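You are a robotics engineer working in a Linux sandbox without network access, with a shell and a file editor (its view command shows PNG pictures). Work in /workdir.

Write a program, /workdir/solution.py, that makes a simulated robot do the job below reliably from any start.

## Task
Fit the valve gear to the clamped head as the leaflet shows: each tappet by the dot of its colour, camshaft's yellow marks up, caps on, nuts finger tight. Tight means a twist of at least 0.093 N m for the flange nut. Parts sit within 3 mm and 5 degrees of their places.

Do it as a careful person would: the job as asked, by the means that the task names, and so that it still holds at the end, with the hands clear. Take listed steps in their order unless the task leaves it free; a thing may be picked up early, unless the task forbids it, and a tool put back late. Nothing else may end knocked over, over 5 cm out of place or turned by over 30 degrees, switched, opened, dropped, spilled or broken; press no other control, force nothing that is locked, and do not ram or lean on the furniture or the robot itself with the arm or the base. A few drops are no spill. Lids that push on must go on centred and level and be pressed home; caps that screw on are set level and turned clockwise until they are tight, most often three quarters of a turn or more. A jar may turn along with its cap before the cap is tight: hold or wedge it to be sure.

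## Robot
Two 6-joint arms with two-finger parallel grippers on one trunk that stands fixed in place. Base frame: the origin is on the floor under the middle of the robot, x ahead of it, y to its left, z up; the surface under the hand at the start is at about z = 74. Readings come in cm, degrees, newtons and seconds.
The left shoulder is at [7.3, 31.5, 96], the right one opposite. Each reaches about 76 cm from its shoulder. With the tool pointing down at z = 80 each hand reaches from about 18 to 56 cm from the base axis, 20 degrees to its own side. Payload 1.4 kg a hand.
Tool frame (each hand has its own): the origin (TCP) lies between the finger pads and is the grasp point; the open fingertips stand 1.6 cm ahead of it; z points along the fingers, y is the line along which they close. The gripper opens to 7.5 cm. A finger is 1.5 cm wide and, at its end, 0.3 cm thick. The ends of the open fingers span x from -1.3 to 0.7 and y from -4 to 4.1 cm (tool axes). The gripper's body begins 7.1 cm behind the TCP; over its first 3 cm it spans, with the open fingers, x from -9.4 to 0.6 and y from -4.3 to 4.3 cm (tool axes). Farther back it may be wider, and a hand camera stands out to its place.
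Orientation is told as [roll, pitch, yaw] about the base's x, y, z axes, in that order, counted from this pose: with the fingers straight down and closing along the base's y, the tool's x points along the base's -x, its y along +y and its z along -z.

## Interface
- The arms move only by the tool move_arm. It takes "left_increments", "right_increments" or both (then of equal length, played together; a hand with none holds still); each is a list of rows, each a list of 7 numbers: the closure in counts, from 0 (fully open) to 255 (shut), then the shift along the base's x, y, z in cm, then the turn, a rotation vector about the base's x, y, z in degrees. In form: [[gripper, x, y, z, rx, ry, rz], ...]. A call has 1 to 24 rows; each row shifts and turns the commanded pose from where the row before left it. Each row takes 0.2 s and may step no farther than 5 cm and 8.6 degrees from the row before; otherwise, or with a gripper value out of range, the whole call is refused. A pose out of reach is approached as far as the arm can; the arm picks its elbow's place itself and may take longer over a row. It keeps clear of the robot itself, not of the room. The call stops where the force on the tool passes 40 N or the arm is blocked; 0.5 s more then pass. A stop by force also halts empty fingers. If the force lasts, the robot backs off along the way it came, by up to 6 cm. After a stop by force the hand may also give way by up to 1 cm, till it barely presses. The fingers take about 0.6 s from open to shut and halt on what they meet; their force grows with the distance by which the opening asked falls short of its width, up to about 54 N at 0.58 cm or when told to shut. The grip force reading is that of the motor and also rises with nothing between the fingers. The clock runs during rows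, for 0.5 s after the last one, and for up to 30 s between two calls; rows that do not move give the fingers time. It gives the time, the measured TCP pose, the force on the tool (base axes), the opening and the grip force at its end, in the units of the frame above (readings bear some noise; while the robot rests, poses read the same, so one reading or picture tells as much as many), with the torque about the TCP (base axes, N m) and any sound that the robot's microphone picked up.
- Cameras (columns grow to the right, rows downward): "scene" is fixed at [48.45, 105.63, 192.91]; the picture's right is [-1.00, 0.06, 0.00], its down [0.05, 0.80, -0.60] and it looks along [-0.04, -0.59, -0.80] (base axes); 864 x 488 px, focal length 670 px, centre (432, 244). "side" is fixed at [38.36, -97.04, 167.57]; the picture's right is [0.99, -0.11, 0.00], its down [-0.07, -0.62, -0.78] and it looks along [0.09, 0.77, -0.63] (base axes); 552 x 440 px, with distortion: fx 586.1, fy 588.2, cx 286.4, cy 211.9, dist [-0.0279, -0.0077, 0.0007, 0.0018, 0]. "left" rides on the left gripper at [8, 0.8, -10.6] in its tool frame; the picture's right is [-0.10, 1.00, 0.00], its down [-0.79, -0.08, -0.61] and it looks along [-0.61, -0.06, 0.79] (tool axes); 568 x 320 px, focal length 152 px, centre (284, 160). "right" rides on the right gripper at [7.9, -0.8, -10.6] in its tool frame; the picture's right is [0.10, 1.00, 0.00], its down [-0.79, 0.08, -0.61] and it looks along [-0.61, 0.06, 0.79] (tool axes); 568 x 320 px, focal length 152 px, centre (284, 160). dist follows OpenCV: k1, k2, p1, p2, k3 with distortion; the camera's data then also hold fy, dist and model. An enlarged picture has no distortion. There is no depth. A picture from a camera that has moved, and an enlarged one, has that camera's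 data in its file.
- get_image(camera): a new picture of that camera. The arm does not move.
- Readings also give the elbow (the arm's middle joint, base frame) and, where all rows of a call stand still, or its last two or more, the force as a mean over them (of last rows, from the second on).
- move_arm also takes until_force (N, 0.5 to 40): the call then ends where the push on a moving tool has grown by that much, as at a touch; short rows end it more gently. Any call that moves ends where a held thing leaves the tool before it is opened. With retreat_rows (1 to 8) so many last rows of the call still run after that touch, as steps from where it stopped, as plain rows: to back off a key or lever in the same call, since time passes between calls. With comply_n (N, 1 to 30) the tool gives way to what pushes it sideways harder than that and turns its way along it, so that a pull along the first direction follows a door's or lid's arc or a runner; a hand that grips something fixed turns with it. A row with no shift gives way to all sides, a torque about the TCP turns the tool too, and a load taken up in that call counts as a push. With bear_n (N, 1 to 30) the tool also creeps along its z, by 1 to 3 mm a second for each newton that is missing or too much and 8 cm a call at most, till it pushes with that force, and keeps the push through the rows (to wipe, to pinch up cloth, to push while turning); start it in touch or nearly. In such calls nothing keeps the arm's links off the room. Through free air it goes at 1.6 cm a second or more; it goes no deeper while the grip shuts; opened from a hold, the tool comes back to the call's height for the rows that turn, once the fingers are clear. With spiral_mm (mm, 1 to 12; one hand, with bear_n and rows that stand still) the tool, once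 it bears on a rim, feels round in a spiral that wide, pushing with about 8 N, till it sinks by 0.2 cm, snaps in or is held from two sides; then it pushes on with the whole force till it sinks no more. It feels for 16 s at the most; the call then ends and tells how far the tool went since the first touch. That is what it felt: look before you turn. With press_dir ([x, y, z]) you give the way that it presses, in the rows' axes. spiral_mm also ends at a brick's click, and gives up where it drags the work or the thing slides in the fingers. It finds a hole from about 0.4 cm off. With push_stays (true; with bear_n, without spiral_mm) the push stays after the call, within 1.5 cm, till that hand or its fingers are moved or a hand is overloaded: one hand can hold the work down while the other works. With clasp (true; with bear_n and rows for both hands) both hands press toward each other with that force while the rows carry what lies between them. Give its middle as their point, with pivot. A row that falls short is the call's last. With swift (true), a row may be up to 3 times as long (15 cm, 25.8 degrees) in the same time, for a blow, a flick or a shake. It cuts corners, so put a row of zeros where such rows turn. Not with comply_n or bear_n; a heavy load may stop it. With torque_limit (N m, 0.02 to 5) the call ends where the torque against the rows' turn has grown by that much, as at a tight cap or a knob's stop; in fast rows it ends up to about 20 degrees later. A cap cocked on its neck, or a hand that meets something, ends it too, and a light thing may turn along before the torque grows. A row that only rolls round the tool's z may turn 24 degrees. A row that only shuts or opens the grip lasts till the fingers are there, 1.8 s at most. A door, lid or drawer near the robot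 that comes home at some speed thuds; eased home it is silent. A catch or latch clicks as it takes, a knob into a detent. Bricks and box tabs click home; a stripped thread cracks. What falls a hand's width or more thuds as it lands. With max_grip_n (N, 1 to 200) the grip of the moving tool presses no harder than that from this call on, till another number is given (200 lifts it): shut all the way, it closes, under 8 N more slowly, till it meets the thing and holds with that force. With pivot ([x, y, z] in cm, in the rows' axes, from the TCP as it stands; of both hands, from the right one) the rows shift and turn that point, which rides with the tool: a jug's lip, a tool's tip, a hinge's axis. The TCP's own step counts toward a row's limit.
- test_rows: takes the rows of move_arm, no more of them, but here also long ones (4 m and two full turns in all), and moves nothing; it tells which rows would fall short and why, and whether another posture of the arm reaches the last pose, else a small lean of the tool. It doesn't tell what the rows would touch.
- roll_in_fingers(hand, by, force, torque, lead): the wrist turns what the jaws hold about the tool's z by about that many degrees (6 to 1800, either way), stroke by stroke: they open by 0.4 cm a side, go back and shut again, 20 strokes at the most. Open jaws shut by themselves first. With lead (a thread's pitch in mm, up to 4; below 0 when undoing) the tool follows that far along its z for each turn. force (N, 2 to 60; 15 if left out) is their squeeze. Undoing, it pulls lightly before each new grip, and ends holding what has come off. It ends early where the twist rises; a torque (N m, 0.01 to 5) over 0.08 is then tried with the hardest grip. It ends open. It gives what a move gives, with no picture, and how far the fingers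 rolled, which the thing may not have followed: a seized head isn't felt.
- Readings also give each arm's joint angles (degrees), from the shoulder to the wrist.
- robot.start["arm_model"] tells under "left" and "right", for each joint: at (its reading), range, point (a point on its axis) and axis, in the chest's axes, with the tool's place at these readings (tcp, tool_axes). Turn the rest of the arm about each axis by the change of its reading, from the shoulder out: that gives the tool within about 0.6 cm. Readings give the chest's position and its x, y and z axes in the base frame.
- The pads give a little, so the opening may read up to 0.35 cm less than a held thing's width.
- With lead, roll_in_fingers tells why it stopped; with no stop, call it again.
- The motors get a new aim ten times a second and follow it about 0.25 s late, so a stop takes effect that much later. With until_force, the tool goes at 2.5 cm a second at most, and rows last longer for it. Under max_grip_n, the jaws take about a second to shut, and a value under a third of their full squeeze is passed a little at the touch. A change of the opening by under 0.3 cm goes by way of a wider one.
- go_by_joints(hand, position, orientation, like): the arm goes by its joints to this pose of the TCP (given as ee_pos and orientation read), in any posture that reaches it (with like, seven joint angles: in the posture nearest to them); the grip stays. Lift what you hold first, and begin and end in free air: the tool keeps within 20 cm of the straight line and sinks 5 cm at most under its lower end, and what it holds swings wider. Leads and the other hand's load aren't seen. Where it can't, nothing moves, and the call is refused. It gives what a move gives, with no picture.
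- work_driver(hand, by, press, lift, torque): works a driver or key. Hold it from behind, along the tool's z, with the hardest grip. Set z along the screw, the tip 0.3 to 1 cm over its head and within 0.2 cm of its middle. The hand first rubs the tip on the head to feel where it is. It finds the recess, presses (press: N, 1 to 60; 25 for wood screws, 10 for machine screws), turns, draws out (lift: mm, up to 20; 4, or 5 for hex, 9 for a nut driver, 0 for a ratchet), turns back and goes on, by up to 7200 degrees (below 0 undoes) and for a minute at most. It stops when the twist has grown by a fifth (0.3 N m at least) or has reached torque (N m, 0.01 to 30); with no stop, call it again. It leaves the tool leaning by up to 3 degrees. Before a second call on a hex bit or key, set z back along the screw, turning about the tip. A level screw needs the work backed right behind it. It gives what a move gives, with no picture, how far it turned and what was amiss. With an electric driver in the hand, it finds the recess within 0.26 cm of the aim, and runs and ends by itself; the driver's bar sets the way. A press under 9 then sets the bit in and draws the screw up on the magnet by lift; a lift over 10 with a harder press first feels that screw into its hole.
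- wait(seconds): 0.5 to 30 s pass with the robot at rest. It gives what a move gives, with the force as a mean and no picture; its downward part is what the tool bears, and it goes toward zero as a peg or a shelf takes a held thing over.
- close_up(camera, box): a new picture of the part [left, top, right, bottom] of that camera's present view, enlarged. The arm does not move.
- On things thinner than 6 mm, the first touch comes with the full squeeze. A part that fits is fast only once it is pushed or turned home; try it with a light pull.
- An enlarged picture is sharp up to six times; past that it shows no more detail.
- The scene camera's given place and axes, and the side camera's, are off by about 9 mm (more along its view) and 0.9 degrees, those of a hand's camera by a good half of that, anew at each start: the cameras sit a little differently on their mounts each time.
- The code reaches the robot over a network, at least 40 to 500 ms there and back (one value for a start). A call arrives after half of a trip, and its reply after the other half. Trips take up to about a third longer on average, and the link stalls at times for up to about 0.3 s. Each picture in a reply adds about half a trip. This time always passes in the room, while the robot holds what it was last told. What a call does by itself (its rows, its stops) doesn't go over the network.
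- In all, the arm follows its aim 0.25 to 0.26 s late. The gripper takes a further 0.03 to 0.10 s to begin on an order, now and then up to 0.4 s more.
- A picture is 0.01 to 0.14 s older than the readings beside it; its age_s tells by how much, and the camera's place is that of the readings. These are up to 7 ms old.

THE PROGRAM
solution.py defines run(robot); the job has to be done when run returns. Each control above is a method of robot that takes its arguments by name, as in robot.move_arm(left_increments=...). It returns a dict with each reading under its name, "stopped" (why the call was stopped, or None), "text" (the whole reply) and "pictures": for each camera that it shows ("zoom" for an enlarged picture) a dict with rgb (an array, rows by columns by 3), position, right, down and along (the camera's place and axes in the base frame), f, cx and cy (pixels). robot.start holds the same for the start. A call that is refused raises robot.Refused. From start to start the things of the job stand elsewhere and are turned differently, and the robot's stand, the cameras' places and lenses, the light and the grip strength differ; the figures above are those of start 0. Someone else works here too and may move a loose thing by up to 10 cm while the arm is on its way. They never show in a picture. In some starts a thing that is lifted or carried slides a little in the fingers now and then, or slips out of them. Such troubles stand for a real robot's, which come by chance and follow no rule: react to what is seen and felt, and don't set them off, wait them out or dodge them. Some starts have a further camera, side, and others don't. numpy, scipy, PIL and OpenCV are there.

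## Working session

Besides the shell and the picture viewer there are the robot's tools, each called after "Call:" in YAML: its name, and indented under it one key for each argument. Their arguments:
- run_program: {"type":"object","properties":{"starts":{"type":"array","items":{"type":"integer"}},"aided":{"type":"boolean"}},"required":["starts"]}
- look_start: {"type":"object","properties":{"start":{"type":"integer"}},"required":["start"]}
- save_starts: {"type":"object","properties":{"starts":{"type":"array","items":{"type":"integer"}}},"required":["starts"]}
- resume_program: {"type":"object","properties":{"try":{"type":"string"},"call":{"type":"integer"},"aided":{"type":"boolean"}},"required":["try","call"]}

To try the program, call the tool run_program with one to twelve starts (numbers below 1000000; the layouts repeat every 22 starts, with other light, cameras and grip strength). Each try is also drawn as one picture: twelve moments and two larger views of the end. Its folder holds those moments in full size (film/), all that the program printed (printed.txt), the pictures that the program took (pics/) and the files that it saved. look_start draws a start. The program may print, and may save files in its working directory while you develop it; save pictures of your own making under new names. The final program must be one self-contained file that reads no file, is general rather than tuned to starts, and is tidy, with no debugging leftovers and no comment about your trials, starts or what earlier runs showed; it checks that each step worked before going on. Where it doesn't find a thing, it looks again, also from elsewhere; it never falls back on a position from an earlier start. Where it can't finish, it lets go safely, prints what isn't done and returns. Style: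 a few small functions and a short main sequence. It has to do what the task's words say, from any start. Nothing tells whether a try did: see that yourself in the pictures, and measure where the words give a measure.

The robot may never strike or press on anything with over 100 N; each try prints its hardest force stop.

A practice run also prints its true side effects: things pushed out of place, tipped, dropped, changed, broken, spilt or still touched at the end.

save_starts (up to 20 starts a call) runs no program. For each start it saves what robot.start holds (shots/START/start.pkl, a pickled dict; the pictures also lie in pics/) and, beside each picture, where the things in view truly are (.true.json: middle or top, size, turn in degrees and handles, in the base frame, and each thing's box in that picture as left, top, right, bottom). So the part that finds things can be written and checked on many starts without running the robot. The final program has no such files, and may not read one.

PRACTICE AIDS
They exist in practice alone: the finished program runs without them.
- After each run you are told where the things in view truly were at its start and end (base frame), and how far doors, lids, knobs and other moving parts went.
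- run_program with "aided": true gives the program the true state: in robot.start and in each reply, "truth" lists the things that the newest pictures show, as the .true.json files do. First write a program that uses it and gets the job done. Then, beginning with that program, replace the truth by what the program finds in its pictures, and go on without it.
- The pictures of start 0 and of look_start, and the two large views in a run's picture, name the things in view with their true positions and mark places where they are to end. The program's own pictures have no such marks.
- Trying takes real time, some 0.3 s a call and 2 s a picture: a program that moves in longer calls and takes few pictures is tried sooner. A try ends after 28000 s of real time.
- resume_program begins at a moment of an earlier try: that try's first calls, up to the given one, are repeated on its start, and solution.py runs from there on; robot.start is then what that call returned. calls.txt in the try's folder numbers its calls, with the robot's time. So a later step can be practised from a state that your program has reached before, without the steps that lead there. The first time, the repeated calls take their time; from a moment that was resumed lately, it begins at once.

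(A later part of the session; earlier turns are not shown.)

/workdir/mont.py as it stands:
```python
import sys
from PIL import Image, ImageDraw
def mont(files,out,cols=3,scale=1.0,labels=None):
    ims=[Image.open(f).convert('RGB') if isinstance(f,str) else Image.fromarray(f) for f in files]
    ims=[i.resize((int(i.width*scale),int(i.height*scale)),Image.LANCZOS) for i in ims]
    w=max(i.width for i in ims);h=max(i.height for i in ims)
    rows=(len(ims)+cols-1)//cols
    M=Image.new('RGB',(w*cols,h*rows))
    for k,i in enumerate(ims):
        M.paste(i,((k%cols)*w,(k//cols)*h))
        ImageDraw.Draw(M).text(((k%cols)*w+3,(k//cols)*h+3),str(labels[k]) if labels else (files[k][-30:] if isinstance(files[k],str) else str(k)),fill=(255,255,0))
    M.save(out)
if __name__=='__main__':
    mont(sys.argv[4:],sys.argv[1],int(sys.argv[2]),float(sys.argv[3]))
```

```bash
cd /workdir && k=runs/044_start3/keep; k7=runs/044_start7/keep; k10=runs/044_start10/keep; k150=runs/044_start150/keep;k144=runs/044_start144/keep; python3 mont.py tmp/m.png 4 0.7 $k/0140_seen.jpg $k/0302_refit.jpg $k/0319_refit.jpg $k7/0155_seen.jpg $(ls $k7/30[0-4]*_seen.jpg) $(ls $k10/0{348,373,485}_seen.jpg 2>/dev/null) $(ls $k150/0{236,288}_lean.jpg) $(ls $k144/0{428,469}_lean.jpg); ls runs/044_start3/pics | head -3; for s in 150 144 153 0 3 10 7; do echo == $s; grep -E "  (felt|seen)" runs/044_start$s/log.txt | awk '/felt/{f=$4;n=$1} /seen/{gsub(/[][]/,"");printf "%s felt %s seen z %s m %s | ", n,f,$6,$NF}'; echo; done
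```

```text
000_left.json
000_left.png
000_right.json
== 150
161 felt 1.57 seen z 0.66 m 0.47 | 175 felt 1.35 seen z 0.51 m 0.50 | 190 felt -0.12 seen z 0.38 m 0.43 | 233 felt 0.67 seen z 1.32 m 0.41 | 258 felt 0.91 seen z 1.07 m 0.46 | 271 felt 0.97 seen z 0.91 m 0.50 | 285 felt 0.97 seen z 0.93 m 0.48 | 2966 felt 0.86 seen z 1.14 m 0.60 | 2980 felt 0.73 seen z 1.13 m 0.57 | 2994 felt 0.8 seen z 1.17 m 0.59 | 3008 felt 0.79 seen z 1.15 m 0.59 | 5890 felt -0.31 seen z -0.02 m 0.41 | 5928 felt -0.04 seen z 0. m 0.65 | 6004 felt -0.01 seen z -0.05 m 0.75 | 
== 144
124 felt 0.88 seen z 1.57 m 0.13 | 140 felt 1.13 seen z 1.46 m 0.13 | 158 felt 1.15 seen z 1.65 m 0.16 | 172 felt 1.13 seen z 1.48 m 0.14 | 378 felt 0.04 seen z 0.04 m 0.78 | 425 felt 1.41 seen z -0.18 m 0.37 | 438 felt 1.41 seen z -0.09 m 0.32 | 452 felt 1.36 seen z -0.17 m 0.32 | 466 felt 1.39 seen z -0.17 m 0.29 | 2620 felt 0.02 seen z 0. m 0.64 | 2659 felt 1.44 seen z -0.27 m 0.35 | 2674 felt 1.57 seen z -0.36 m 0.31 | 2687 felt 1.65 seen z -0.18 m 0.36 | 2701 felt 1.6 seen z -0.19 m 0.32 | 4483 felt -1.99 seen z 1.4 m 0.49 | 4679 felt -0.07 seen z 0.03 m 0.68 | 
== 153
124 felt -0.25 seen z 0.87 m 0.34 | 162 felt 0.89 seen z 1.06 m 0.29 | 176 felt 0.83 seen z 1. m 0.28 | 190 felt 0.84 seen z 1. m 0.30 | 204 felt 0.83 seen z 0.98 m 0.28 | 263 felt 0.01 seen z 0.02 m 0.74 | 302 felt -0.37 seen z 0.48 m 0.36 | 343 felt 1.0 seen z 0.41 m 0.13 | 360 felt 0.87 seen z 1.08 m 0.33 | 377 felt 0.85 seen z 0.71 m 0.28 | 393 felt 0.85 seen z 1.06 m 0.23 | 2696 felt -1.75 seen z -0.26 m 0.33 | 2901 felt -0.01 seen z 0.02 m 0.63 | 2942 felt -0.01 seen z -0.09 m 0.60 | 
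== 0
126 felt 0.0 seen z 0.08 m 0.83 | 168 felt 0.17 seen z 0.68 m 0.45 | 206 felt 0.84 seen z 1.05 m 0.35 | 220 felt 0.85 seen z 1.03 m 0.35 | 233 felt 0.86 seen z 1.07 m 0.37 | 248 felt 0.89 seen z 1.12 m 0.39 | 335 felt -0.03 seen z 1.67 m 0.33 | 379 felt -0.1 seen z -0.13 m 0.71 | 441 felt -0.05 seen z 0.01 m 0.62 | 493 felt -0.06 seen z -0.12 m 0.57 | 
== 3
138 felt -0.67 seen z -0.13 m 0.30 | 3099 felt 1.0 seen z 0.92 m 0.41 | 3113 felt 0.92 seen z 0.9 m 0.41 | 3127 felt 0.96 seen z 0.89 m 0.40 | 3145 felt 0.91 seen z 0.89 m 0.39 | 3225 felt 0.06 seen z -0.02 m 0.74 | 3263 felt -0.56 seen z -0.23 m 0.25 | 5950 felt -0.03 seen z -0.08 m 0.57 | 5991 felt -1.36 seen z -0.19 m 0.35 | 6163 felt 0.12 seen z 0.13 m 0.65 | 6219 felt 0.06 seen z -0.03 m 0.56 | 
== 10
123 felt -1.87 seen z -0.01 m 0.18 | 281 felt 0.03 seen z 0.02 m 0.79 | 346 felt 0.54 seen z 0.74 m 0.38 | 371 felt 0.73 seen z -0.17 m 0.47 | 420 felt 0.44 seen z 0.89 m 0.16 | 445 felt -0.22 seen z 0.03 m 0.77 | 483 felt 0.95 seen z -0.19 m 0.41 | 521 felt -3.06 seen z 1.86 m 0.30 | 712 felt -0.06 seen z 0.03 m 0.53 | 754 felt -0.12 seen z 0.05 m 0.83 | 
== 7
153 felt -0.66 seen z 1.05 m 0.30 | 3012 felt 1.39 seen z -0.1 m 0.33 | 3026 felt 1.31 seen z 0.89 m 0.46 | 3040 felt 1.4 seen z -0.15 m 0.40 | 3111 felt 0.95 seen z 1.03 m 0.37 | 3126 felt 0.88 seen z 1.02 m 0.34 | 3141 felt 0.73 seen z 0.98 m 0.33 | 3155 felt 0.8 seen z 0.95 m 0.38 | 4994 felt 1.07 seen z 0.97 m 0.32 | 5009 felt 0.9 seen z 1.04 m 0.31 | 5024 felt 0.88 seen z 0.99 m 0.31 | 5039 felt 0.93 seen z 0.98 m 0.29 | 5125 felt 0.04 seen z -0.03 m 0.75 | 5171 felt -0.16 seen z 0.01 m 0.58 | 5213 felt 0.01 seen z -0.14 m 0.66 | 
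```

View /workdir/tmp/m.png

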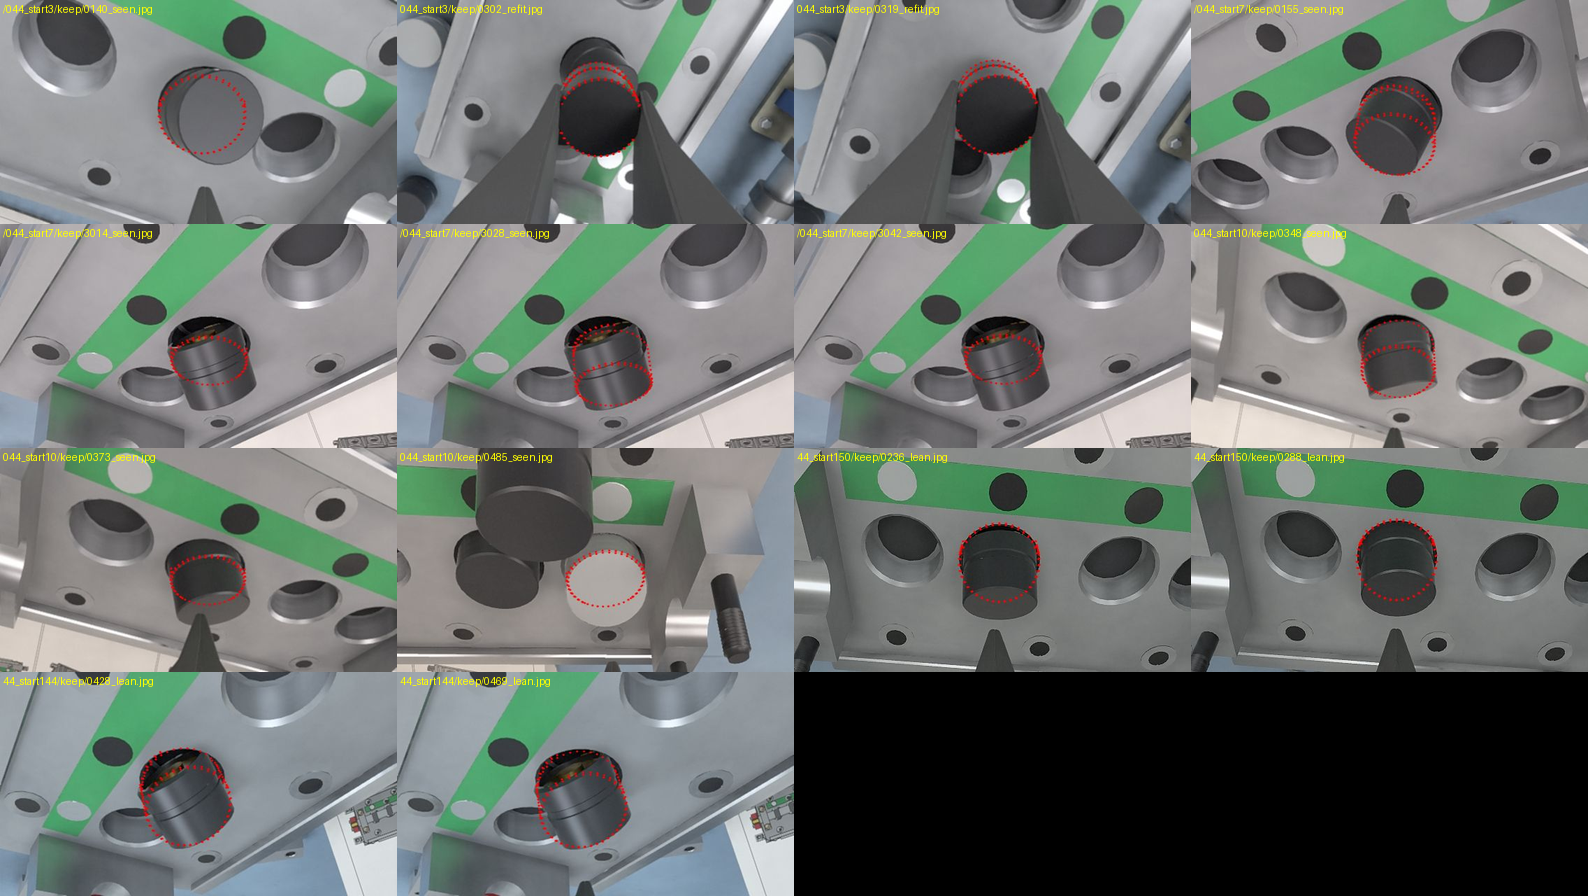

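```bash
cd /workdir; p(){ awk -v a=$2 -v b=$3 '$1>=a && $1<=b' runs/044_start$1/log.txt | grep -v -E "identify|AIM" | cut -c1-150; echo ---; }; p 153 396 405; p 7 3157 3180; p 7 5041 5110 | head -24; p 144 175 215; p 0 251 300 | head -24; p 150 289 300
```

```text
396 685s   lean [ -0.15  -0.18   0.89 -12.41  15.49 -10.53] 0.70
396 685s   fitted RAISED
396 685s ## silver tappet at x = 0, y = 16: it didn't sit down
397 689s  PICK left silver tappet lie 0 [ -0.15  15.82   7.29 -12.41  15.49 -10.53] firm lean 17 [ -0.  52.  60.  61.  15. -49.]
402 699s   measure True [ -0.14  -0.53  -0.72  13.7  -14.33   0.63] 0.41 lie 0 rival 0.56
404 703s   measure RAISED [0. 0. 0. 0. 0. 0.] 0.29 lie 0 rival 0.00
404 703s   picked RAISED [4.46]
404 703s ## silver tappet at x = 0, y = 16: it wasn't where it had been seen
---
3157 5312s   seen [ -0.15   0.07   0.95   1.45  -4.3  -59.51] 0.38
3158 5312s   lean [  0.21  -0.03   1.11  10.74 -18.85 -59.33] 0.71
3158 5312s   fitted RAISED
3158 5312s ## silver tappet at x = 0, y = -2.6: it didn't sit down
3159 5315s  PICK left silver tappet lie 0 [  0.21  -2.63   7.51  10.74 -18.85 -59.33] loose lean 17 [-37.  54.  58.  51.   4.  74.]
3164 5350s   measure True [ -0.13  -0.16  -0.48 -17.89  10.47   0.  ] 0.55 lie 0 rival 0.44
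3164 5350s   picked RAISED [4.47]
3164 5350s ## silver tappet at x = 0, y = -2.6: it stood differently from how it had seemed
3165 5353s  PICK right silver tappet lie 0 [  0.2   -2.6    6.99   0.     0.   -60.01] firm lean 35 [ 30.  60.  48.  47.  24. -44.]
3170 5367s   measure True [-0.49 -0.05 -0.02  0.    0.   -0.  ] 0.48 lie 0 rival 0.38
3175 5372s   measure True [-0.49 -0.84 -0.04  0.    0.    0.  ] 0.46 lie 0 rival 0.41
3175 5372s   measure True [-0.49 -0.84 -0.04  0.    0.    0.  ] 0.46 lie 0 rival 0.41
3177 5375s   measure RAISED [-0.  0.  0.  0.  0. -0.] 0.32 lie 0 rival 0.00
3177 5375s   picked RAISED [4.47]
3177 5375s ## silver tappet at x = 0, y = -2.6: it wasn't where it had been seen
---
5041 8507s   seen [-0.12 -0.07  0.98  0.36 -3.02 69.07] 0.29
5042 8507s   lean [  0.19   0.03   1.02  -1.97 -21.98  69.16] 0.69
5042 8507s   fitted RAISED
5042 8507s ## silver tappet at x = 0, y = 16: it didn't sit down
5043 8510s  PICK left silver tappet lie 0 [  0.19  16.03   7.42  -1.97 -21.98  69.16] firm lean 10 [-14.  40.  83.  48.  -5. 108.]
5047 8516s   measure True [-0.04  0.14 -0.42 13.36 15.86  0.  ] 0.73 lie 0 rival 0.40
5049 8519s   measure False [0. 0. 0. 0. 0. 0.]  lie 0 rival 0.00
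5068 8546s   glide  19 [ 0.14 -0.12  0.03]
5070 8548s !! None ['left hand out of reach, approached as far as the arm can: row 4 (row 4: joint 4 at its end (1 is at the shoulder); short by 0.7 c
5070 8548s   picked  [2.97]
5070 8548s  FIT 0 [ -8.  50.  66.  58. -19.  72.]
5071 8550s !! stopped in row 5 (left hand): the force on the tool passed its limit at 42 N (the readings are from after the stop); the commanded pose 
5071 8550s   fitted RAISED
5071 8550s ## silver tappet at x = 0, y = 16: stopped in row 5 (left hand): the force on the tool passed its limit at 42 N (the readings are from afte
5072 8552s !! None ['left hand out of reach, approached as far as the arm can: row 6 (row 6: joint 4 at its end (1 is at the shoulder); short by 0.8 c
5072 8552s  PUT [  -2.   37.    0.   -0.   -0. -160.]
5078 8566s   glide  4 [-0.06 -0.    0.06]
5080 8569s   let go at [  -1.98   36.98   -0.18   -0.08   -0.04 -159.74] 2.97 [0.03, -0.07, 0.01]
5083 8573s   put 
5083 8573s  PICK left silver tappet lie 0 [-1.94 36.98  0.    0.    0.   10.  ] firm lean 10 [ 16.  56.  70.  46.   4. -23.]
5086 8578s   measure True [-1.12  0.18  0.01  0.    0.    0.  ] 0.69 lie 0 rival 0.70
5088 8580s   measure True [ 0.08 -0.01  0.    0.    0.   -0.  ] 0.67 lie 0 rival 0.00
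5092 8586s   glide  4 [-0.03 -0.04 -0.06]
5094 8590s   picked  [2.95]
175 245s   lean [ -0.04   0.1    1.   -24.01   4.78 138.61] 0.42
175 245s   fitted RAISED
175 245s ## black tappet at x = 0, y = 11.9: it didn't sit down
176 248s  PICK left black tappet lie 0 [  0.    11.9    7.53   0.     0.   140.19] firm lean 15 [-24.  44.  74.  52.  12. -44.]
181 253s   measure True [ 0.67  1.04 -0.39  0.    0.   -0.19] 0.53 lie 0 rival 0.62
181 253s   measure True [ 0.67  1.04 -0.39  0.    0.   -0.19] 0.53 lie 0 rival 0.62
183 256s   measure True [ 0.22  0.23 -0.16  0.    0.   -0.  ] 0.48 lie 0 rival 0.00
187 263s   glide  4 [-0.04  0.01  0.  ]
188 264s   picked RAISED [0.0]
188 264s ## black tappet at x = 0, y = 11.9: the fingers didn't close on it properly
---
251 329s   lean [  0.16   0.18   1.16   4.29 -21.08  40.1 ] 0.69
251 329s   fitted RAISED
251 329s ## silver tappet at x = 0, y = -2.6: it didn't sit down
252 332s  PICK left silver tappet lie 0 [  0.16  -2.42   7.56   4.29 -21.08  40.1 ] firm lean 15 [-31.  44.  77.  43.  11.  83.]
256 336s   measure True [-0.18  0.02 -0.5   3.21 20.83 -0.  ] 0.72 lie 0 rival 0.45
258 339s   measure False [ 0.  0.  0.  0.  0. -0.]  lie 0 rival 0.00
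270 356s   glide  12 [ 0.04 -0.38 -0.1 ]
272 359s   picked  [2.99]
272 359s  FIT 0 [-24.  57.  51.  65.  -7.  78.]
274 361s   bearings deck [-0.21 -0.06 -0.1 ]
275 361s   refit  [-0.31 -0.01  0.14 -1.42 15.1   0.02] 0.33 0.61 open [2.96]
278 366s   glide RAISED 3 [0.33 0.37 1.78] [4.3 0.4 6.8] [-17.97  56.34  43.69  73.52 -21.74  83.9 ]
278 366s   fitted RAISED
278 366s ## silver tappet at x = 0, y = -2.6: something was in the hand's way
279 368s  PUT [ -11.   37.    0.   -0.   -0. -130.]
285 384s   glide  4 [0.06 0.14 0.06]
287 388s   let go at [ -11.13   36.87   -0.17   -0.17    0.22 -130.02] 2.96 [0.07, 0.0, -0.01]
290 392s   put 
290 392s  PICK left silver tappet lie 0 [-11.05  36.85   0.     0.     0.    40.  ] firm lean 15 [ 31.  39. 101.  23.  -2.  22.]
293 398s   measure True [-0.14 -0.1  -0.02  0.    0.   -0.  ] 0.75 lie 0 rival 0.76
295 401s   measure True [ 0.05 -0.11 -0.07  0.    0.   -0.  ] 0.69 lie 0 rival 0.00
---
289 431s  PICK right black tappet lie 0 [  0.   -11.9    7.37   0.     0.   118.44] firm lean 15 [ -3.  35.  90.  42.   6. -23.]
293 435s   measure True [ 0.12  1.27 -0.14  0.    0.    1.56] 0.40 lie 0 rival 0.46
295 438s   measure True [-0.03  0.26 -0.13  0.    0.   -0.  ] 0.47 lie 0 rival 0.00
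---
```

```bash
cd /workdir && python3 - <<'E'
import glob,re,numpy as np
rows=[]
for f in sorted(glob.glob('runs/04[0-2]_*/log.txt')+glob.glob('runs/03[6-9]_*/log.txt')):
    kind=None;felt=None
    for l in open(f):
        if ' SEAT ' in l: kind=l.split('SEAT ')[1].split(' at')[0]
        m=re.search(r'  felt (-?[\d.]+)',l)
        if m: felt=float(m[1])
        m=re.search(r'  seen \[(.*)\] ([\d.]+)',l)
        if m and felt is not None:
            rows.append((kind,felt,float(m[1].split()[2]),float(m[2]),f[5:-8],l.split()[0]));felt=None
for k in sorted({r[0] for r in rows}):
    R=[r for r in rows if r[0]==k];a=np.array([r[1:4] for r in R])
    print(k,len(R),'felt',np.percentile(a[:,0],[0,2,50,98,100]).round(2),'seen',np.percentile(a[:,1],[0,2,50,98,100]).round(2),'m',np.percentile(a[:,2],[0,2,10,50]).round(2))
    for r in R:
        if abs(r[1])>.2 or abs(r[2])>.22 or r[3]<.5: print('   ',r[1:])
E
grep -h "AIM" runs/044_start*/log.txt | grep "AIM False" | cut -c1-190 | shuf -n 12 --random-source=solution.py
```

```text
black tappet 95 felt [-0.2  -0.16  0.    0.08  0.1 ] seen [0.   0.01 0.04 0.09 0.21] m [0.63 0.63 0.69 0.8 ]
camshaft 29 felt [-0.15 -0.13 -0.05  0.05  0.06] seen [-0.1  -0.09  0.    0.09  0.1 ] m [0.61 0.61 0.63 0.71]
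cap 67 felt [-0.12 -0.11  0.01  0.14  0.14] seen [-0.02  0.01  0.06  0.22  0.8 ] m [0.41 0.5  0.61 0.71]
    (-0.04, 0.26, 0.55, '036_start66', '755')
    (-0.01, 0.8, 0.41, '041_start143', '607')
silver tappet 92 felt [-0.2  -0.18 -0.03  0.08  0.08] seen [-0.19 -0.14  0.    0.08  0.11] m [0.54 0.6  0.62 0.71]
4823 8565s AIM False elbow 55 [ 1.4 -0.3  3.1] old [ 0.01  0.03  0.03  0.26 -0.43 -0.16] new [-0.  0.  0.  0.  0.  0.]
5418 9545s AIM False elbow 52 [ 0.1 -0.1  1.8] old [ 0.03 -0.1  -0.1  -0.83  0.51 -0.16] new [ 0. -0.  0. -0. -0.  0.]
5683 9977s AIM False elbow 48 [0.5 0.7 2.7] old [ 0.    0.08  0.08  0.6  -0.52 -0.01] new [ 0. -0.  0. -0. -0.  0.]
977 1786s AIM False elbow 66 [ 0.3 -0.4 -0.4] old [-0.04 -0.05 -0.05 -0.44  0.03  0.25] new [-0. -0.  0. -0.  0.  0.]
1929 3323s AIM False elbow 66 [2.7 0.  1.9] old [ 0.02  0.04  0.04  0.34 -0.04 -0.13] new [-0. -0.  0.  0.  0. -0.]
1066 1950s AIM False elbow 58 [2.1 0.7 0.6] old [ 0.01  0.02  0.02  0.17 -0.21 -0.1 ] new [-0. -0.  0.  0.  0.  0.]
5786 10162s AIM False elbow 51 [ 5.  -0.7  1.3] old [-0.01  0.    0.    0.02  0.02  0.09] new [ 0.  0.  0. -0.  0.  0.]
1860 3067s AIM False elbow 58 [ 1.3 -1.4  1.7] old [-0.    0.05  0.05  0.42  0.06  0.09] new [-0. -0.  0. -0.  0.  0.]
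1793 3067s AIM False elbow 56 [0.  0.5 1.3] old [-0.01  0.04  0.04  0.3  -0.23  0.11] new [ 0.  0.  0. -0.  0.  0.]
1494 2522s AIM False elbow 58 [1.2 1.  1.7] old [ 0.01  0.02  0.02  0.15 -0.26 -0.07] new [ 0.  0. -0.  0.  0.  0.]
3525 6242s AIM False elbow 95 [0.  0.  1.1] old [-0.04  0.02  0.02  0.18  0.18  0.28] new [-0.  0.  0.  0.  0.  0.]
881 1592s AIM False elbow 60 [-0.6  0.1 -0.3] old [-0.06 -0.06 -0.06 -0.51  0.33  0.44] new [ 0.  0. -0.  0.  0.  0.]
```

```bash
cd /workdir && sed -n 1,135p src/g_bench.py
```

```text
# ---------------------------------------------------------------- the bench and what is on it

PARKED = {side: pose((25, y, 100), turn(-12 * Y)) @ DOWN for side, y in (("left", 52), ("right", -52))}
TILES, TILE = pose(combinations((-14, 14), (-24, 24, -48, 48, 0), [0])), block((-15, 15), (-14, 14), (0, 2))
STRIPS, STRIP = pose(combinations([-19], (0, -27, 27), [0])), block((-9, 7), (-33, 33), (0, 6))
NOT_FOUND = "none was found"


class Part:
    def __init__(self, kind, frame):
        self.kind, self.frame, self.fitted = kind, frame, False

    @property
    def lie(self):
        return self.kind.stance(self.frame)[0]


class Bench:
    """The arms, the fixed cameras, and all that is known of the things round them."""

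    def __init__(self, robot):
        self.robot, self.arms = robot, [Arm(robot, side) for side in SHOULDERS]
        self.head, self.leaflet, self.lenses = np.zeros(3), pose(10 * X), {}
        self.parts, self.phantoms, self.last_seen, self.changed = [], [], STRIPS[0], True

    def things(self, *but):
        """The shapes and frames of all that stands round the hands, but for these parts."""
        return ([(HEAD, np.eye(4)), (REST, pose(REST_MIDDLE)), (LEAFLET_STAND, self.leaflet), (TRUNK, pose(-self.head))]
                + [(part.kind.shape, part.frame) for part in self.parts if part not in but])

    def loose(self, kind):
        return [part for part in self.parts if part.kind is kind and not part.fitted]

    def forget(self, part):
        self.parts.remove(part)
        heading = np.degrees(np.arctan2(-part.frame[0, 1], part.frame[1, 1]))
        self.last_seen, self.changed = pose(part.frame[:3, 3] * (1, 1, 0), turn(heading * Z)), True

    # ---- moving about

    def travel(self, arm, goal, staying=()):
        """Takes the hand and what it holds to this frame, with the other arm out of the way unless it is to stay."""
        for other in self.arms:
            if other not in (*arm.team, *staying):
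                self.park(other)
        self.take(arm, goal)

    def take(self, arm, goal):
        points = hand_points(round(arm.opening, 1))
        if arm.part:
            points = np.vstack([points, carry(arm.held, arm.part.kind.shape.points[::7])])
        route = level_route(arm, goal) if arm.team[1:] else route_to(arm, goal, points, self.things(arm.part))
        if route is None:
            raise Mishap("there was no free way")
        arm.parked = False
        if not arm.follow(route, 2 if arm.part else 4, rest=3):
            raise Mishap(arm.stopped)

    def park(self, arm):
        if not arm.parked:
            self.take(arm, pose(-self.head) @ PARKED[arm.side])
            arm.parked = True

    def go_and_see(self, arm, target, swing, height):
        """Takes the hand to where its camera sees the target. Tells whether it could."""
        for tool in vantages(arm, target, swing, height):
            if room_around(carry(tool, hand_points(FULL_OPENING)), self.things()) > 2:
                with suppress(Mishap):
                    self.travel(arm, tool)
                    return arm.set_opening(FULL_OPENING)
        return False

    # ---- setting up

    def locate_head(self):
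        """Parks the arms and makes the head the world's origin."""
        for arm in self.arms:
            arm.move(raised(arm.tool, BENCH_IN_BASE + 27 - arm.tool[2, 3]), PARKED[arm.side], pace=4)
        head = find_head([View(picture) for picture in self.robot.start["pictures"].values()])
        if head is None:
            head = find_head([View(self.robot.get_image(camera=name)["pictures"][name]) for name in self.robot.start["pictures"]])
        if head is None:
            raise Mishap("the head wasn't found")
        self.head = head
        for arm in self.arms:
            arm.stand, arm.parked = pose(-head) @ arm.stand, True

    def fixed_view(self, name, points, screens=((HEAD, np.eye(4)),)):
        view = close_up(self.robot, name, self.lenses[name], points)
        view.frame, view.screens = self.lenses[name].frame, list(screens)
        return view

    def place_cameras(self):
        """Places the fixed cameras by the deck, and returns their views of it."""
        views = []
        for name in self.robot.start["pictures"].keys() - SHOULDERS.keys():
            self.lenses[name] = lens = View(self.robot.start["pictures"][name])
            lens.frame = pose(-self.head) @ lens.frame
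            view = self.fixed_view(name, block((-10, 10), (-24, 24), [DECK]))
            if place_view(view, 4):
                lens.frame = view.frame
                views.append(view)
            else:
                del self.lenses[name]
        return views

    def calibrate(self, arm):
        """Teaches an arm where its fingers and the head truly are, and returns its views of the deck."""
        if not any(arm.find_fingers() > 0.6 for _ in range(2)):
            raise Mishap(f"the {arm.side} camera didn't show its fingers")
        views, side = [], np.sign(SHOULDERS[arm.side][1])
        for y, swing, height in ((8, 0, 25), (12, -35, 22), (12, 35, 22), (16, -70, 20), (0, 0, 21), (14, 0, 19), (4, 20, 24)):
            if len(views) < 5 and self.go_and_see(arm, np.array([0, side * y, DECK]), side * swing, height):
                view = arm.sight_deck([(HEAD, np.eye(4))], max(6 / 2.5 ** len(views), 0.6))
                views += [view] if view else []
        if len(views) < 2:
            raise Mishap(f"the {arm.side} camera didn't find the deck")
        return views

    def set_up(self):
        """Gets to know the head, the arms and the leaflet. Returns the kind of tappet that each dot asks for."""
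        self.locate_head()
        behind = block((8, 45), (-33, 33), (0, 27))
        decks = self.place_cameras()
        leaflets = [self.fixed_view(name, behind) for name in self.lenses]
        for arm in self.arms:
            decks += self.calibrate(arm)
            leaflets.append(arm.look(behind, [(HEAD, np.eye(4))]))
        self.leaflet = find_leaflet(leaflets)
        shades = np.ma.median(np.ma.masked_invalid([dot_shades(view) for view in decks]), axis=0)
        if shades.mask.any() or (shades < 0.65).sum() != BLACK.count:
            raise Mishap("the dots couldn't be read")
        return [BLACK if shade < 0.65 else SILVER for shade in shades]

    # ---- looking for the parts
```

```bash
cd /workdir && sed -n 135,412p src/g_bench.py; grep -n "class Kind" -A48 src/e_find.py; grep -n "class Part" -A22 src/*.py
```

```text
    # ---- looking for the parts

    def lookouts(self, places):
        """Each of these frames with a function that takes pictures there: the fixed cameras, then the hands from all sides."""
        for name, lens in sorted(self.lenses.items()):
            for place in places:
                if lens.holds(lens.project(place[:3, 3]), -20):
                    for arm in self.arms:
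                        self.park(arm)
                    yield partial(self.fixed_view, name), place
        for swing, nearness, place in product((0, -50, 50), (0, 1), places):
            arm = sorted(self.arms, key=lambda arm: gap(arm.stand, place)[0])[nearness]
            if self.go_and_see(arm, place[:3, 3] + Z, swing, 27):
                yield arm.look, place

    def look_for_camshaft(self):
        """Looks where a part was last seen, and all along the front of the head."""
        for look, place in self.lookouts([self.last_seen, *STRIPS]):
            frame = find_camshaft(look(carry(place, STRIP), [thing for thing in self.things() if thing[0] is not REST]), place)
            if frame is not None:
                self.parts.append(Part(SHAFT, frame))
                return

    def look_for_small_parts(self):
        """Looks over the bench, nearest to where a part was last seen first, till none is missing."""
        for look, place in self.lookouts(TILES[np.argsort(gap(TILES, self.last_seen)[0])]):
            for kind, frame in spot_parts(look, carry(place, TILE), self.things()):
                if all(np.hypot(*gap(frame, phantom)) > 3 for phantom in self.phantoms):
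                    self.parts.append(Part(kind, frame))
            if not set(self.missing()) - {SHAFT}:
                return

    def missing(self):
        return [kind for kind in KINDS if sum(part.kind is kind for part in self.parts) < kind.count]

    def survey(self, kind):
        """Looks for the missing parts, if one has just gone missing or none of this kind is at hand."""
        if not self.loose(kind) and not self.changed:
            self.phantoms = []
        if self.changed or not self.loose(kind):
            if SHAFT in self.missing():
                self.look_for_camshaft()
            if set(self.missing()) - {SHAFT}:
                self.look_for_small_parts()
        self.changed = False
        if not self.loose(kind):
            raise Mishap(NOT_FOUND)


# ---------------------------------------------------------------- choosing hands, holds and stopovers

HOVER = 3.8
EASY, HOP = 6.0, 4.0  # the cost of a way that needs no second thought, and what a stopover adds
LONGEST_LEVER = 55  # how far from its shoulder an arm lifts the camshaft with ease
STROKES = {60: 2.5, 120: 0.6, 180: 0.0}  # what it costs to screw a nut on in strokes of so many degrees


class Seat:
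    """The place where a part is to end. Its landmark is a shape with its frame that can be seen right there."""

    def __init__(self, kind, position, landmark=None):
        self.kind, self.frame, self.landmark = kind, pose(position), landmark
        self.name = f"{kind.name} at x = {position[0]:g}, y = {position[1]:g}"


def stopovers(kind):
    """The frames at which a part can be put down on its way."""
    if kind is SHAFT:
        places = [(*REST_MIDDLE[:2], ON_REST, end, roll) for end in (0, 180) for roll in range(0, 360, 15)]
        places += [(x, side * y, 2, end, roll) for x, y in ((-23, 25), (-11, 32)) for side in (-1, 1)
                   for end in (0, 180) for roll in range(0, 360, 90)]
        return np.array([pose(place[:3], turn(place[3] * Z) @ turn(place[4] * Y)) for place in places])
    places = np.vstack([block((-20, -11, -2), (-37, -29, 29, 37), [0]), block([-23], (-18, -6, 6, 18), [0]),
                        block((-17, -12), (-18, 18), [0]), block(REST_MIDDLE[:1], (-4, 4), [REST_PLATE])])
    on_deck = pose(block([-4.1 if kind.shape is TAPPET else -4.6], (-13, -6, 6, 13), [DECK]), turn(90 * Z))
    return np.vstack([(pose(places)[:, None] @ yaws((0, 45, 90, 135) if kind is CAPS else [0])).reshape(-1, 4, 4), on_deck])


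@lru_cache
def tumbles(kind, lie):
    """How a fallen part can be turned about a quarter nearer to upright: its frames then, holds, and the costs by both."""
    lying = kind.lies[lie]
    along, facing, tilt, aside, depth = combinations((-2.6, 2.6) if kind is CAPS else [0], (0, 180), spread(55, 5),
                                                     (-0.5, -0.1, 0.3), (0.3, 0.6, 0.9)).T
    middles = carry(lying, np.outer(along, X) + 0.55 * kind.height * Z) * (1, 0, 1)
    holds = inv(lying) @ pose(middles) @ yaws(facing) @ pinches(tilt, aside, depth)
    angles = np.array([angle for angle in np.r_[-90:-60:5, 90:60:-5] if kind.stance(turned(angle * Y) @ lying)[0] == (lie > 1)])
    ends = stood(turned(np.outer(angles, Y)) @ lying, kind.shape)
    wobbles = (90 - np.abs(angles)) * carry(ends, kind.shape.points)[..., 2].max(1) ** 2 / 140
    costs = wobbles[:, None] ** 2 + 0.5 / depth + 4 * (aside + 0.1) ** 2
    for tools in (lying @ holds, ends[:, None] @ holds):
        room = room_around(carry(tools, hand_points(kind.span)), [])
        costs = costs + (angle_between(tools[..., :3, 2], -Z) / 50) ** 4 + 0.3 / np.maximum(room, 1e-3)
    handy = costs.min(0) < costs.min() + EASY
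    return ends, holds[handy], costs[:, handy]


class Errand:
    """Finds the easiest way to bring a part to the seat. Whim blurs the costs, so that other ways get their turn."""

    def __init__(self, bench, seat, whim):
        self.bench, self.seat, self.kind, self.whim = bench, seat, seat.kind, whim
        loose = bench.loose(seat.kind)
        upright = [part for part in loose if not part.lie]
        self.parts = [part for part in upright if gap(part.frame, seat.frame)[0] < 3.5] or upright or loose[:1]
        self.around = bench.things(*self.parts[:len(self.parts) == 1])

    def blurred(self, costs):
        return costs + self.whim * np.random.random(np.shape(costs))

    def at_place(self, arm, frame, holds, obstacles):
        """The costs of taking or leaving a part that stands free at this frame, with each of these holds."""
        tools = frame @ holds
        costs = strain(arm, tools, self.kind.span, HOVER, obstacles, frame[..., :3, 3] + 0.5 * Z, backed)
        costs += BARRED * shut_on_fixture(tools, self.kind.width, obstacles)
        lean, lever = angle_between(tools[..., :3, 2], -Z), norm((frame - arm.stand)[..., :2, 3], axis=-1)
        return costs + self.kind.weight * ((lean / 100) ** 2 + np.maximum(lever - LONGEST_LEVER, 0) / 4)

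    def at_seat(self, arm, holds):
        """The costs, by way and hold, of fitting a part, and for each way the length of a stroke and the part's frame."""
        kind, seat = self.kind, self.seat
        frames = seat.frame @ (yaws(np.arange(0, 360, 10)) if kind is NUTS else kind.turns)
        costs = strain(arm, raised(frames, kind.let_go)[:, None] @ holds, kind.width + kind.ease, kind.mouth + 3 - kind.let_go,
                       self.bench.things(*self.parts), carry(seat.frame, (kind.mouth + 0.5) * Z))
        if kind.shape is TAPPET:  # a hand that leans far sees little of the deck
            costs += (angle_between(holds[:, :3, 2], -Z) / 35) ** 4
        if kind is not NUTS:
            return costs, list(product([0], frames))
        swept = [np.max([np.roll(costs, k, 0) for k in range(arc // 10 + 1)], 0) + extra for arc, extra in STROKES.items()]
        return np.vstack(swept), list(product(STROKES, frames))

    def with_both_hands(self, frame):
        """The cost of taking the camshaft by two lobes from this frame straight to its seat, and the arms' holds."""
        if self.kind is not SHAFT or angle_between(frame[:3, 1], Y) > 20:
            return np.inf, {}
        arms, costs, ys = self.bench.arms, [], []
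        for arm, holds in zip(arms, LOBE_HOLDS):
            costs.append(self.blurred(sum(
                strain(arm, end @ holds, LOBE_WIDTH + PLAY, BEARING + SHAFT.mouth + 3 - end[2, 3], self.around, end[:3, 3] + 3 * Z)
                for end in (frame, self.seat.frame))))
            ys.append(with_wrist(frame @ holds, arm.joints_at(frame @ holds), hand_points(LOBE_WIDTH))[..., 1])
        crowding = np.maximum(3 - (ys[0].min(1)[:, None] - ys[1].max(1)), 0)
        left, right = np.unravel_index((costs[0][:, None] + costs[1] + crowding).argmin(), crowding.shape)
        return (max(costs[0][left], costs[1][right]) + crowding[left, right] + 1,
                dict(zip(arms, (LOBE_HOLDS[0][left], LOBE_HOLDS[1][right]))))

    @cached_property
    def direct(self):
        """The costs, by arm and hold, of going straight to the seat."""
        costs = [self.at_seat(arm, self.kind.holds[:self.kind.firm])[0].min(0) for arm in self.bench.arms]
        return np.pad(costs, ((0, 0), (0, len(self.kind.holds) - self.kind.firm)), constant_values=np.inf)

    @cached_property
    def spots(self):
        """The stopovers that are free."""
        points = self.kind.shape.points[::5]
        return np.array([spot for spot in stopovers(self.kind) if room_around(carry(spot, points) + Z / 2, self.around[2:]) > 0.4])

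    @cached_property
    def onward(self):
        """The cost of going on from each free stopover, and the least cost of going on by arm and hold."""
        holds = self.kind.turns[::len(self.kind.turns) // 10 + 1, None] @ self.kind.holds
        stops = np.array([[self.at_place(arm, spot, holds, self.around).min(0) for arm in self.bench.arms] for spot in self.spots])
        with_hold, two_handed = self.direct, [self.with_both_hands(spot)[0] for spot in self.spots]
        for _ in range(3):
            from_spot = np.minimum((stops + with_hold).min((1, 2)), two_handed) + HOP
            with_hold = np.minimum(with_hold, (stops + from_spot[:, None, None]).min(0))
        return from_spot, with_hold

    @lru_cache(maxsize=4)
    def places(self, lie):
        """The frames at which a part can be left with this lie, and the cost of going on from each."""
        if not lie:
            return self.spots, self.onward[0]
        places = np.unique([spot[:3, 3] for spot in self.spots if spot[2, 3] == 0 and abs(spot[1, 3]) > 20], axis=0)
        frames = np.vstack(pose(places)[:, None] @ yaws(np.arange(0, 360, 30))) @ self.kind.lies[lie]
        _, holds, costs = tumbles(self.kind, lie)
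        holds = holds[np.argsort(costs.min(0))[:24:3]]
        return frames, np.min([self.at_place(arm, frames[:, None], holds, self.around).min(1) for arm in self.bench.arms], 0) + HOP

    def best_place(self, arm, lie, hold, firm):
        """The cost and frame of the best stopover for a part that is to have this lie, with the tool at this frame on it.

        Only a firm hold is exact enough for the narrow places on the deck.
        """
        frames, from_there = self.places(lie)
        from_there = np.minimum(from_there, 99) + BARRED * (frames[:, 2, 3] == DECK) * (not firm)
        frames = frames[:, None] @ self.kind.ways(lie)
        costs = self.blurred(self.at_place(arm, frames, hold, self.around) + from_there[:, None])
        return costs.min(), np.vstack(frames)[costs.argmin()]

    def askew_grip(self, arm, part):
        """Searches the leaning, twisted and shallow holds on a small part. Returns the least cost and its hold."""
        lying, period = self.kind.lies[part.lie], min(360 / len(self.kind.ways(part.lie)), 180)
        length, width, height = np.ptp(carry(lying, self.kind.shape.points), axis=0)
        rolls = part.lie == 1 and self.kind is not CAPS

        def twist(yaw):
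            return (yaw + period / 2) % period - period / 2

        def holds(yaw, lean, overlap, along, tilt, aside):
            middle = pose(height / (1 + rolls) * Z) @ yaws(yaw - twist(yaw)) @ pose(np.outer(along, X)) @ yaws(twist(yaw))
            rim = pose(np.outer(np.sign(lean) * width / 2 * (not rolls), Y))
            leaning = rim @ turned(np.outer(lean, X)) @ inv(rim)
            return inv(lying) @ middle @ leaning @ pose(-np.outer(overlap, Z)) @ pinches(tilt, aside, 0)

        def costs(tries):
            """Of the barred holds, those within easier reach count as nearer to a good one."""
            yaw, lean, overlap, along = tries[:4]
            strains = np.minimum(self.at_place(arm, part.frame, holds(*tries), self.bench.things()), 4 * BARRED)
            wrists = carry(inv(arm.stand) @ part.frame @ holds(*tries), [(-CRANK, 0, -HAND - WRIST)])[:, 0]
            strains *= 1 + (strains >= BARRED) * norm(wrists, axis=1) / 30
            return (strains + (lean / 10) ** 2 + (twist(yaw) / 20) ** 2 + (twist(yaw) / 30) ** 6 + 1 / overlap ** 2
                    + (length < 4) * (30 * along / width) ** 2)

        slide = 3.3 if length > 4 else width / 8
        bounds = [[(-180, 180), (-lean, lean), (0.3, 0.55 * height), (-slide, slide), (-25, 65), (-0.45, 0.4)] for lean in (1, 40)]
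        searches = [differential_evolution(costs, box, maxiter=70, popsize=35, tol=0, atol=0.1, vectorized=True,
                                           updating="deferred", polish=False) for box in bounds]
        best = min(searches, key=lambda search: search.fun)
        return best.fun, holds(*best.x[:, None])[0]

    def askew_grips(self, extra):
        """The choices of taking each part with each arm in an askew hold."""
        grips = [(part, arm, *self.askew_grip(arm, part)) for part, arm in product(self.parts, self.bench.arms)]
        return [(self.blurred(cost) + extra, part, {arm: hold}, False, None) for part, arm, cost, hold in grips]

    def upright_grips(self):
        """The choices of taking a part that stands upright."""
        kind, arms, holds = self.kind, self.bench.arms, self.kind.turns[:, None] @ self.kind.holds
        costs = np.array([[self.at_place(arm, part.frame, holds, self.bench.things(part)) for arm in arms] for part in self.parts])
        cost, grips = self.with_both_hands(self.parts[0].frame)
        choices = [(cost, self.parts[0], grips, True, None)]
        easy = min(cost, (costs + self.direct[:, None]).min()) < EASY
        costs = self.blurred(costs + (self.direct if easy else self.onward[1])[:, None])
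        part, arm, way, hold = np.unravel_index(costs.argmin(), costs.shape)
        choices.append((costs.min(), self.parts[part], {arms[arm]: holds[way, hold]}, hold < kind.firm, None))
        return choices

    def tumbling_grips(self):
        """The choices of taking the fallen part and turning it a quarter nearer to upright."""
        kind, part, choices = self.kind, self.parts[0], []
        (ends, holds, extras), ways = tumbles(kind, part.lie), kind.ways(part.lie)
        for arm in self.bench.arms:
            picks = self.at_place(arm, part.frame, ways[:, None] @ holds, self.around)
            for end, hold in zip(*np.unravel_index(np.argsort(self.blurred(extras + picks.min(0)), axis=None)[:8], extras.shape)):
                way, tipped = ways[picks[:, hold].argmin()], inv(kind.settled(ends[end])) @ ends[end]
                cost, frame = self.best_place(arm, int(part.lie > 1), tipped @ holds[hold], False)
                cost += extras[end, hold] - extras.min() + picks[:, hold].min()
                choices.append((cost, part, {arm: way @ holds[hold]}, False, frame @ tipped @ inv(way)))
        return choices

    def first_grip(self):
        """The part to begin with, the tool's frame on it for each arm that takes it, whether that hold is firm,
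        and for a part that is to be turned over the frame at which it is let go."""
        fallen = self.parts[0].lie > 0
        choices = self.tumbling_grips() if fallen else self.upright_grips()
        if self.kind is not SHAFT and min(choice[0] for choice in choices) > (2 + fallen) * EASY + HOP:
            choices += self.askew_grips(self.onward[0].min() + 3 * EASY * fallen)
        cost, *choice = min(choices, key=lambda choice: choice[0])
        if cost >= BARRED:
            for part in self.parts:
                self.bench.forget(part)
            raise Mishap("no hand could reach one")
        return choice

    def way_to_seat(self, arm):
        """The length of a stroke and the frame in which the held part is best fitted, or None if it can't be so."""
        costs, ways = self.at_seat(arm, inv(arm.held)[None])
        return ways[self.blurred(costs).argmin()] if costs.min() < BARRED else None

    def best_stopover(self, arm, firm=True):
        cost, frame = self.best_place(arm, arm.part.lie, inv(arm.held), firm)
        if cost >= BARRED:
            raise Mishap("there was no place to put it down")
        return frame


39:class Kind:
40-    """What the job needs to know about one kind of part.
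41-
42-    It looks the same after each of its turns. It can be fitted in its firm holds; the others only serve to bring it
43-    to a better place. mouth is its height over its seat where it begins to go in, let_go where it may be let go,
44-    and ease how far the fingers open then. Its lies are the ways it can rest: upright, a quarter turn about y away
45-    from that, and a further quarter turn away.
46-    """
47-
48-    def __init__(self, name, count, shape, width, height, period, firm, mouth, let_go, ease=0.7, falls=(), others=(), weight=0.0):
49-        self.name, self.count, self.shape, self.weight, self.height = name, count, shape, weight, height
50-        self.width, self.span, self.ease = width, width + PLAY, ease
51-        self.period, self.turns = period, yaws(np.arange(0, 360, period))
52-        self.holds, self.firm = np.vstack([*firm, *others]), sum(map(len, firm))
53-        self.mouth, self.let_go = mouth, let_go
54-        self.lies = np.array([np.eye(4)] + [stood(turned(fall), shape) for fall in falls])
55-
56-    def stance(self, frame):
57-        """The number of the lie that is nearest to this frame, and the level frame from which the part lies so."""
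58-        stances = frame @ self.turns[:, None] @ inv(self.lies)
59-        way, lie = np.unravel_index(stances[..., 2, 2].argmax(), stances.shape[:2])
60-        return lie, levelled(stances[way, lie])
61-
62-    def ways(self, lie):
63-        """The turns after which a part with this lie still has it."""
64-        return self.turns[(self.lies[lie] @ self.turns @ inv(self.lies[lie]))[:, 2, 2] > 0.999]
65-
66-    def nearest(self, frame, other):
67-        """Of the frames in which the part looks as in this one, the nearest to the other."""
68-        return frame @ self.turns[gap(frame @ self.turns, other)[1].argmin()]
69-
70-    def settled(self, frame):
71-        """The frame in which a small part comes to rest that is let go at this one, in touch with the ground."""
72-        lie, stance = self.stance(frame)
73-        return raised(stance, carry(frame, self.shape.points)[:, 2].min() - stance[2, 3]) @ self.lies[lie]
74-
75-
76-TAPPET_HOLDS = [holds_at(1.4), pose(-0.3 * X) @ holds_at(1.4, np.arange(30, 46, 5.0))]
77-BLACK, SILVER = (Kind(colour + " tappet", 4, TAPPET, 3.1, 2.6, 10, TAPPET_HOLDS, mouth=1.7, let_go=0.6, falls=(90 * Y, 180 * Y))
78-                 for colour in ("black", "silver"))
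79-CAPS = Kind("cap", 3, CAP, 1.8, 2.0, 180, [pose(x * X) @ holds_at(0.8) for x in spread(2.6, 1.3)], mouth=2.95, let_go=1.4,
80-            falls=(90 * Y, 180 * Y, 90 * X))
81-NUTS = Kind("nut", 6, NUT, 1.3, 1.34, 60, [holds_at(0.55)], mouth=0.95, let_go=0, ease=PLAY, falls=(98 * Y, 180 * Y))
82-SHAFT = Kind("camshaft", 1, CAMSHAFT, 2.4, 1.19, 360, [shaft_holds([0], np.arange(10, 31, 5))], mouth=2.4, let_go=0.8, ease=0.4,
83-             others=[shaft_holds(range(15, 360, 15), np.array([15, 25]))], weight=12.8)
84-KINDS = (BLACK, SILVER, SHAFT, CAPS, NUTS)
85-LOBE_WIDTH, LOBE_HOLDS = 3.25, (lobe_holds([11.9]), lobe_holds([-6.7, -16]))  # the left hand's and the right hand's
86-
87-
src/g_bench.py:9:class Part:
src/g_bench.py-10-    def __init__(self, kind, frame):
src/g_bench.py-11-        self.kind, self.frame, self.fitted = kind, frame, False
src/g_bench.py-12-
src/g_bench.py-13-    @property
src/g_bench.py-14-    def lie(self):
src/g_bench.py-15-        return self.kind.stance(self.frame)[0]
src/g_bench.py-16-
src/g_bench.py-17-
src/g_bench.py-18-class Bench:
src/g_bench.py-19-    """The arms, the fixed cameras, and all that is known of the things round them."""
src/g_bench.py-20-
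src/g_bench.py-21-    def __init__(self, robot):
src/g_bench.py-22-        self.robot, self.arms = robot, [Arm(robot, side) for side in SHOULDERS]
src/g_bench.py-23-        self.head, self.leaflet, self.lenses = np.zeros(3), pose(10 * X), {}
src/g_bench.py-24-        self.parts, self.phantoms, self.last_seen, self.changed = [], [], STRIPS[0], True
src/g_bench.py-25-
src/g_bench.py-26-    def things(self, *but):
src/g_bench.py-27-        """The shapes and frames of all that stands round the hands, but for these parts."""
src/g_bench.py-28-        return ([(HEAD, np.eye(4)), (REST, pose(REST_MIDDLE)), (LEAFLET_STAND, self.leaflet), (TRUNK, pose(-self.head))]
src/g_bench.py-29-                + [(part.kind.shape, part.frame) for part in self.parts if part not in but])
src/g_bench.py-30-
src/g_bench.py-31-    def loose(self, kind):
```

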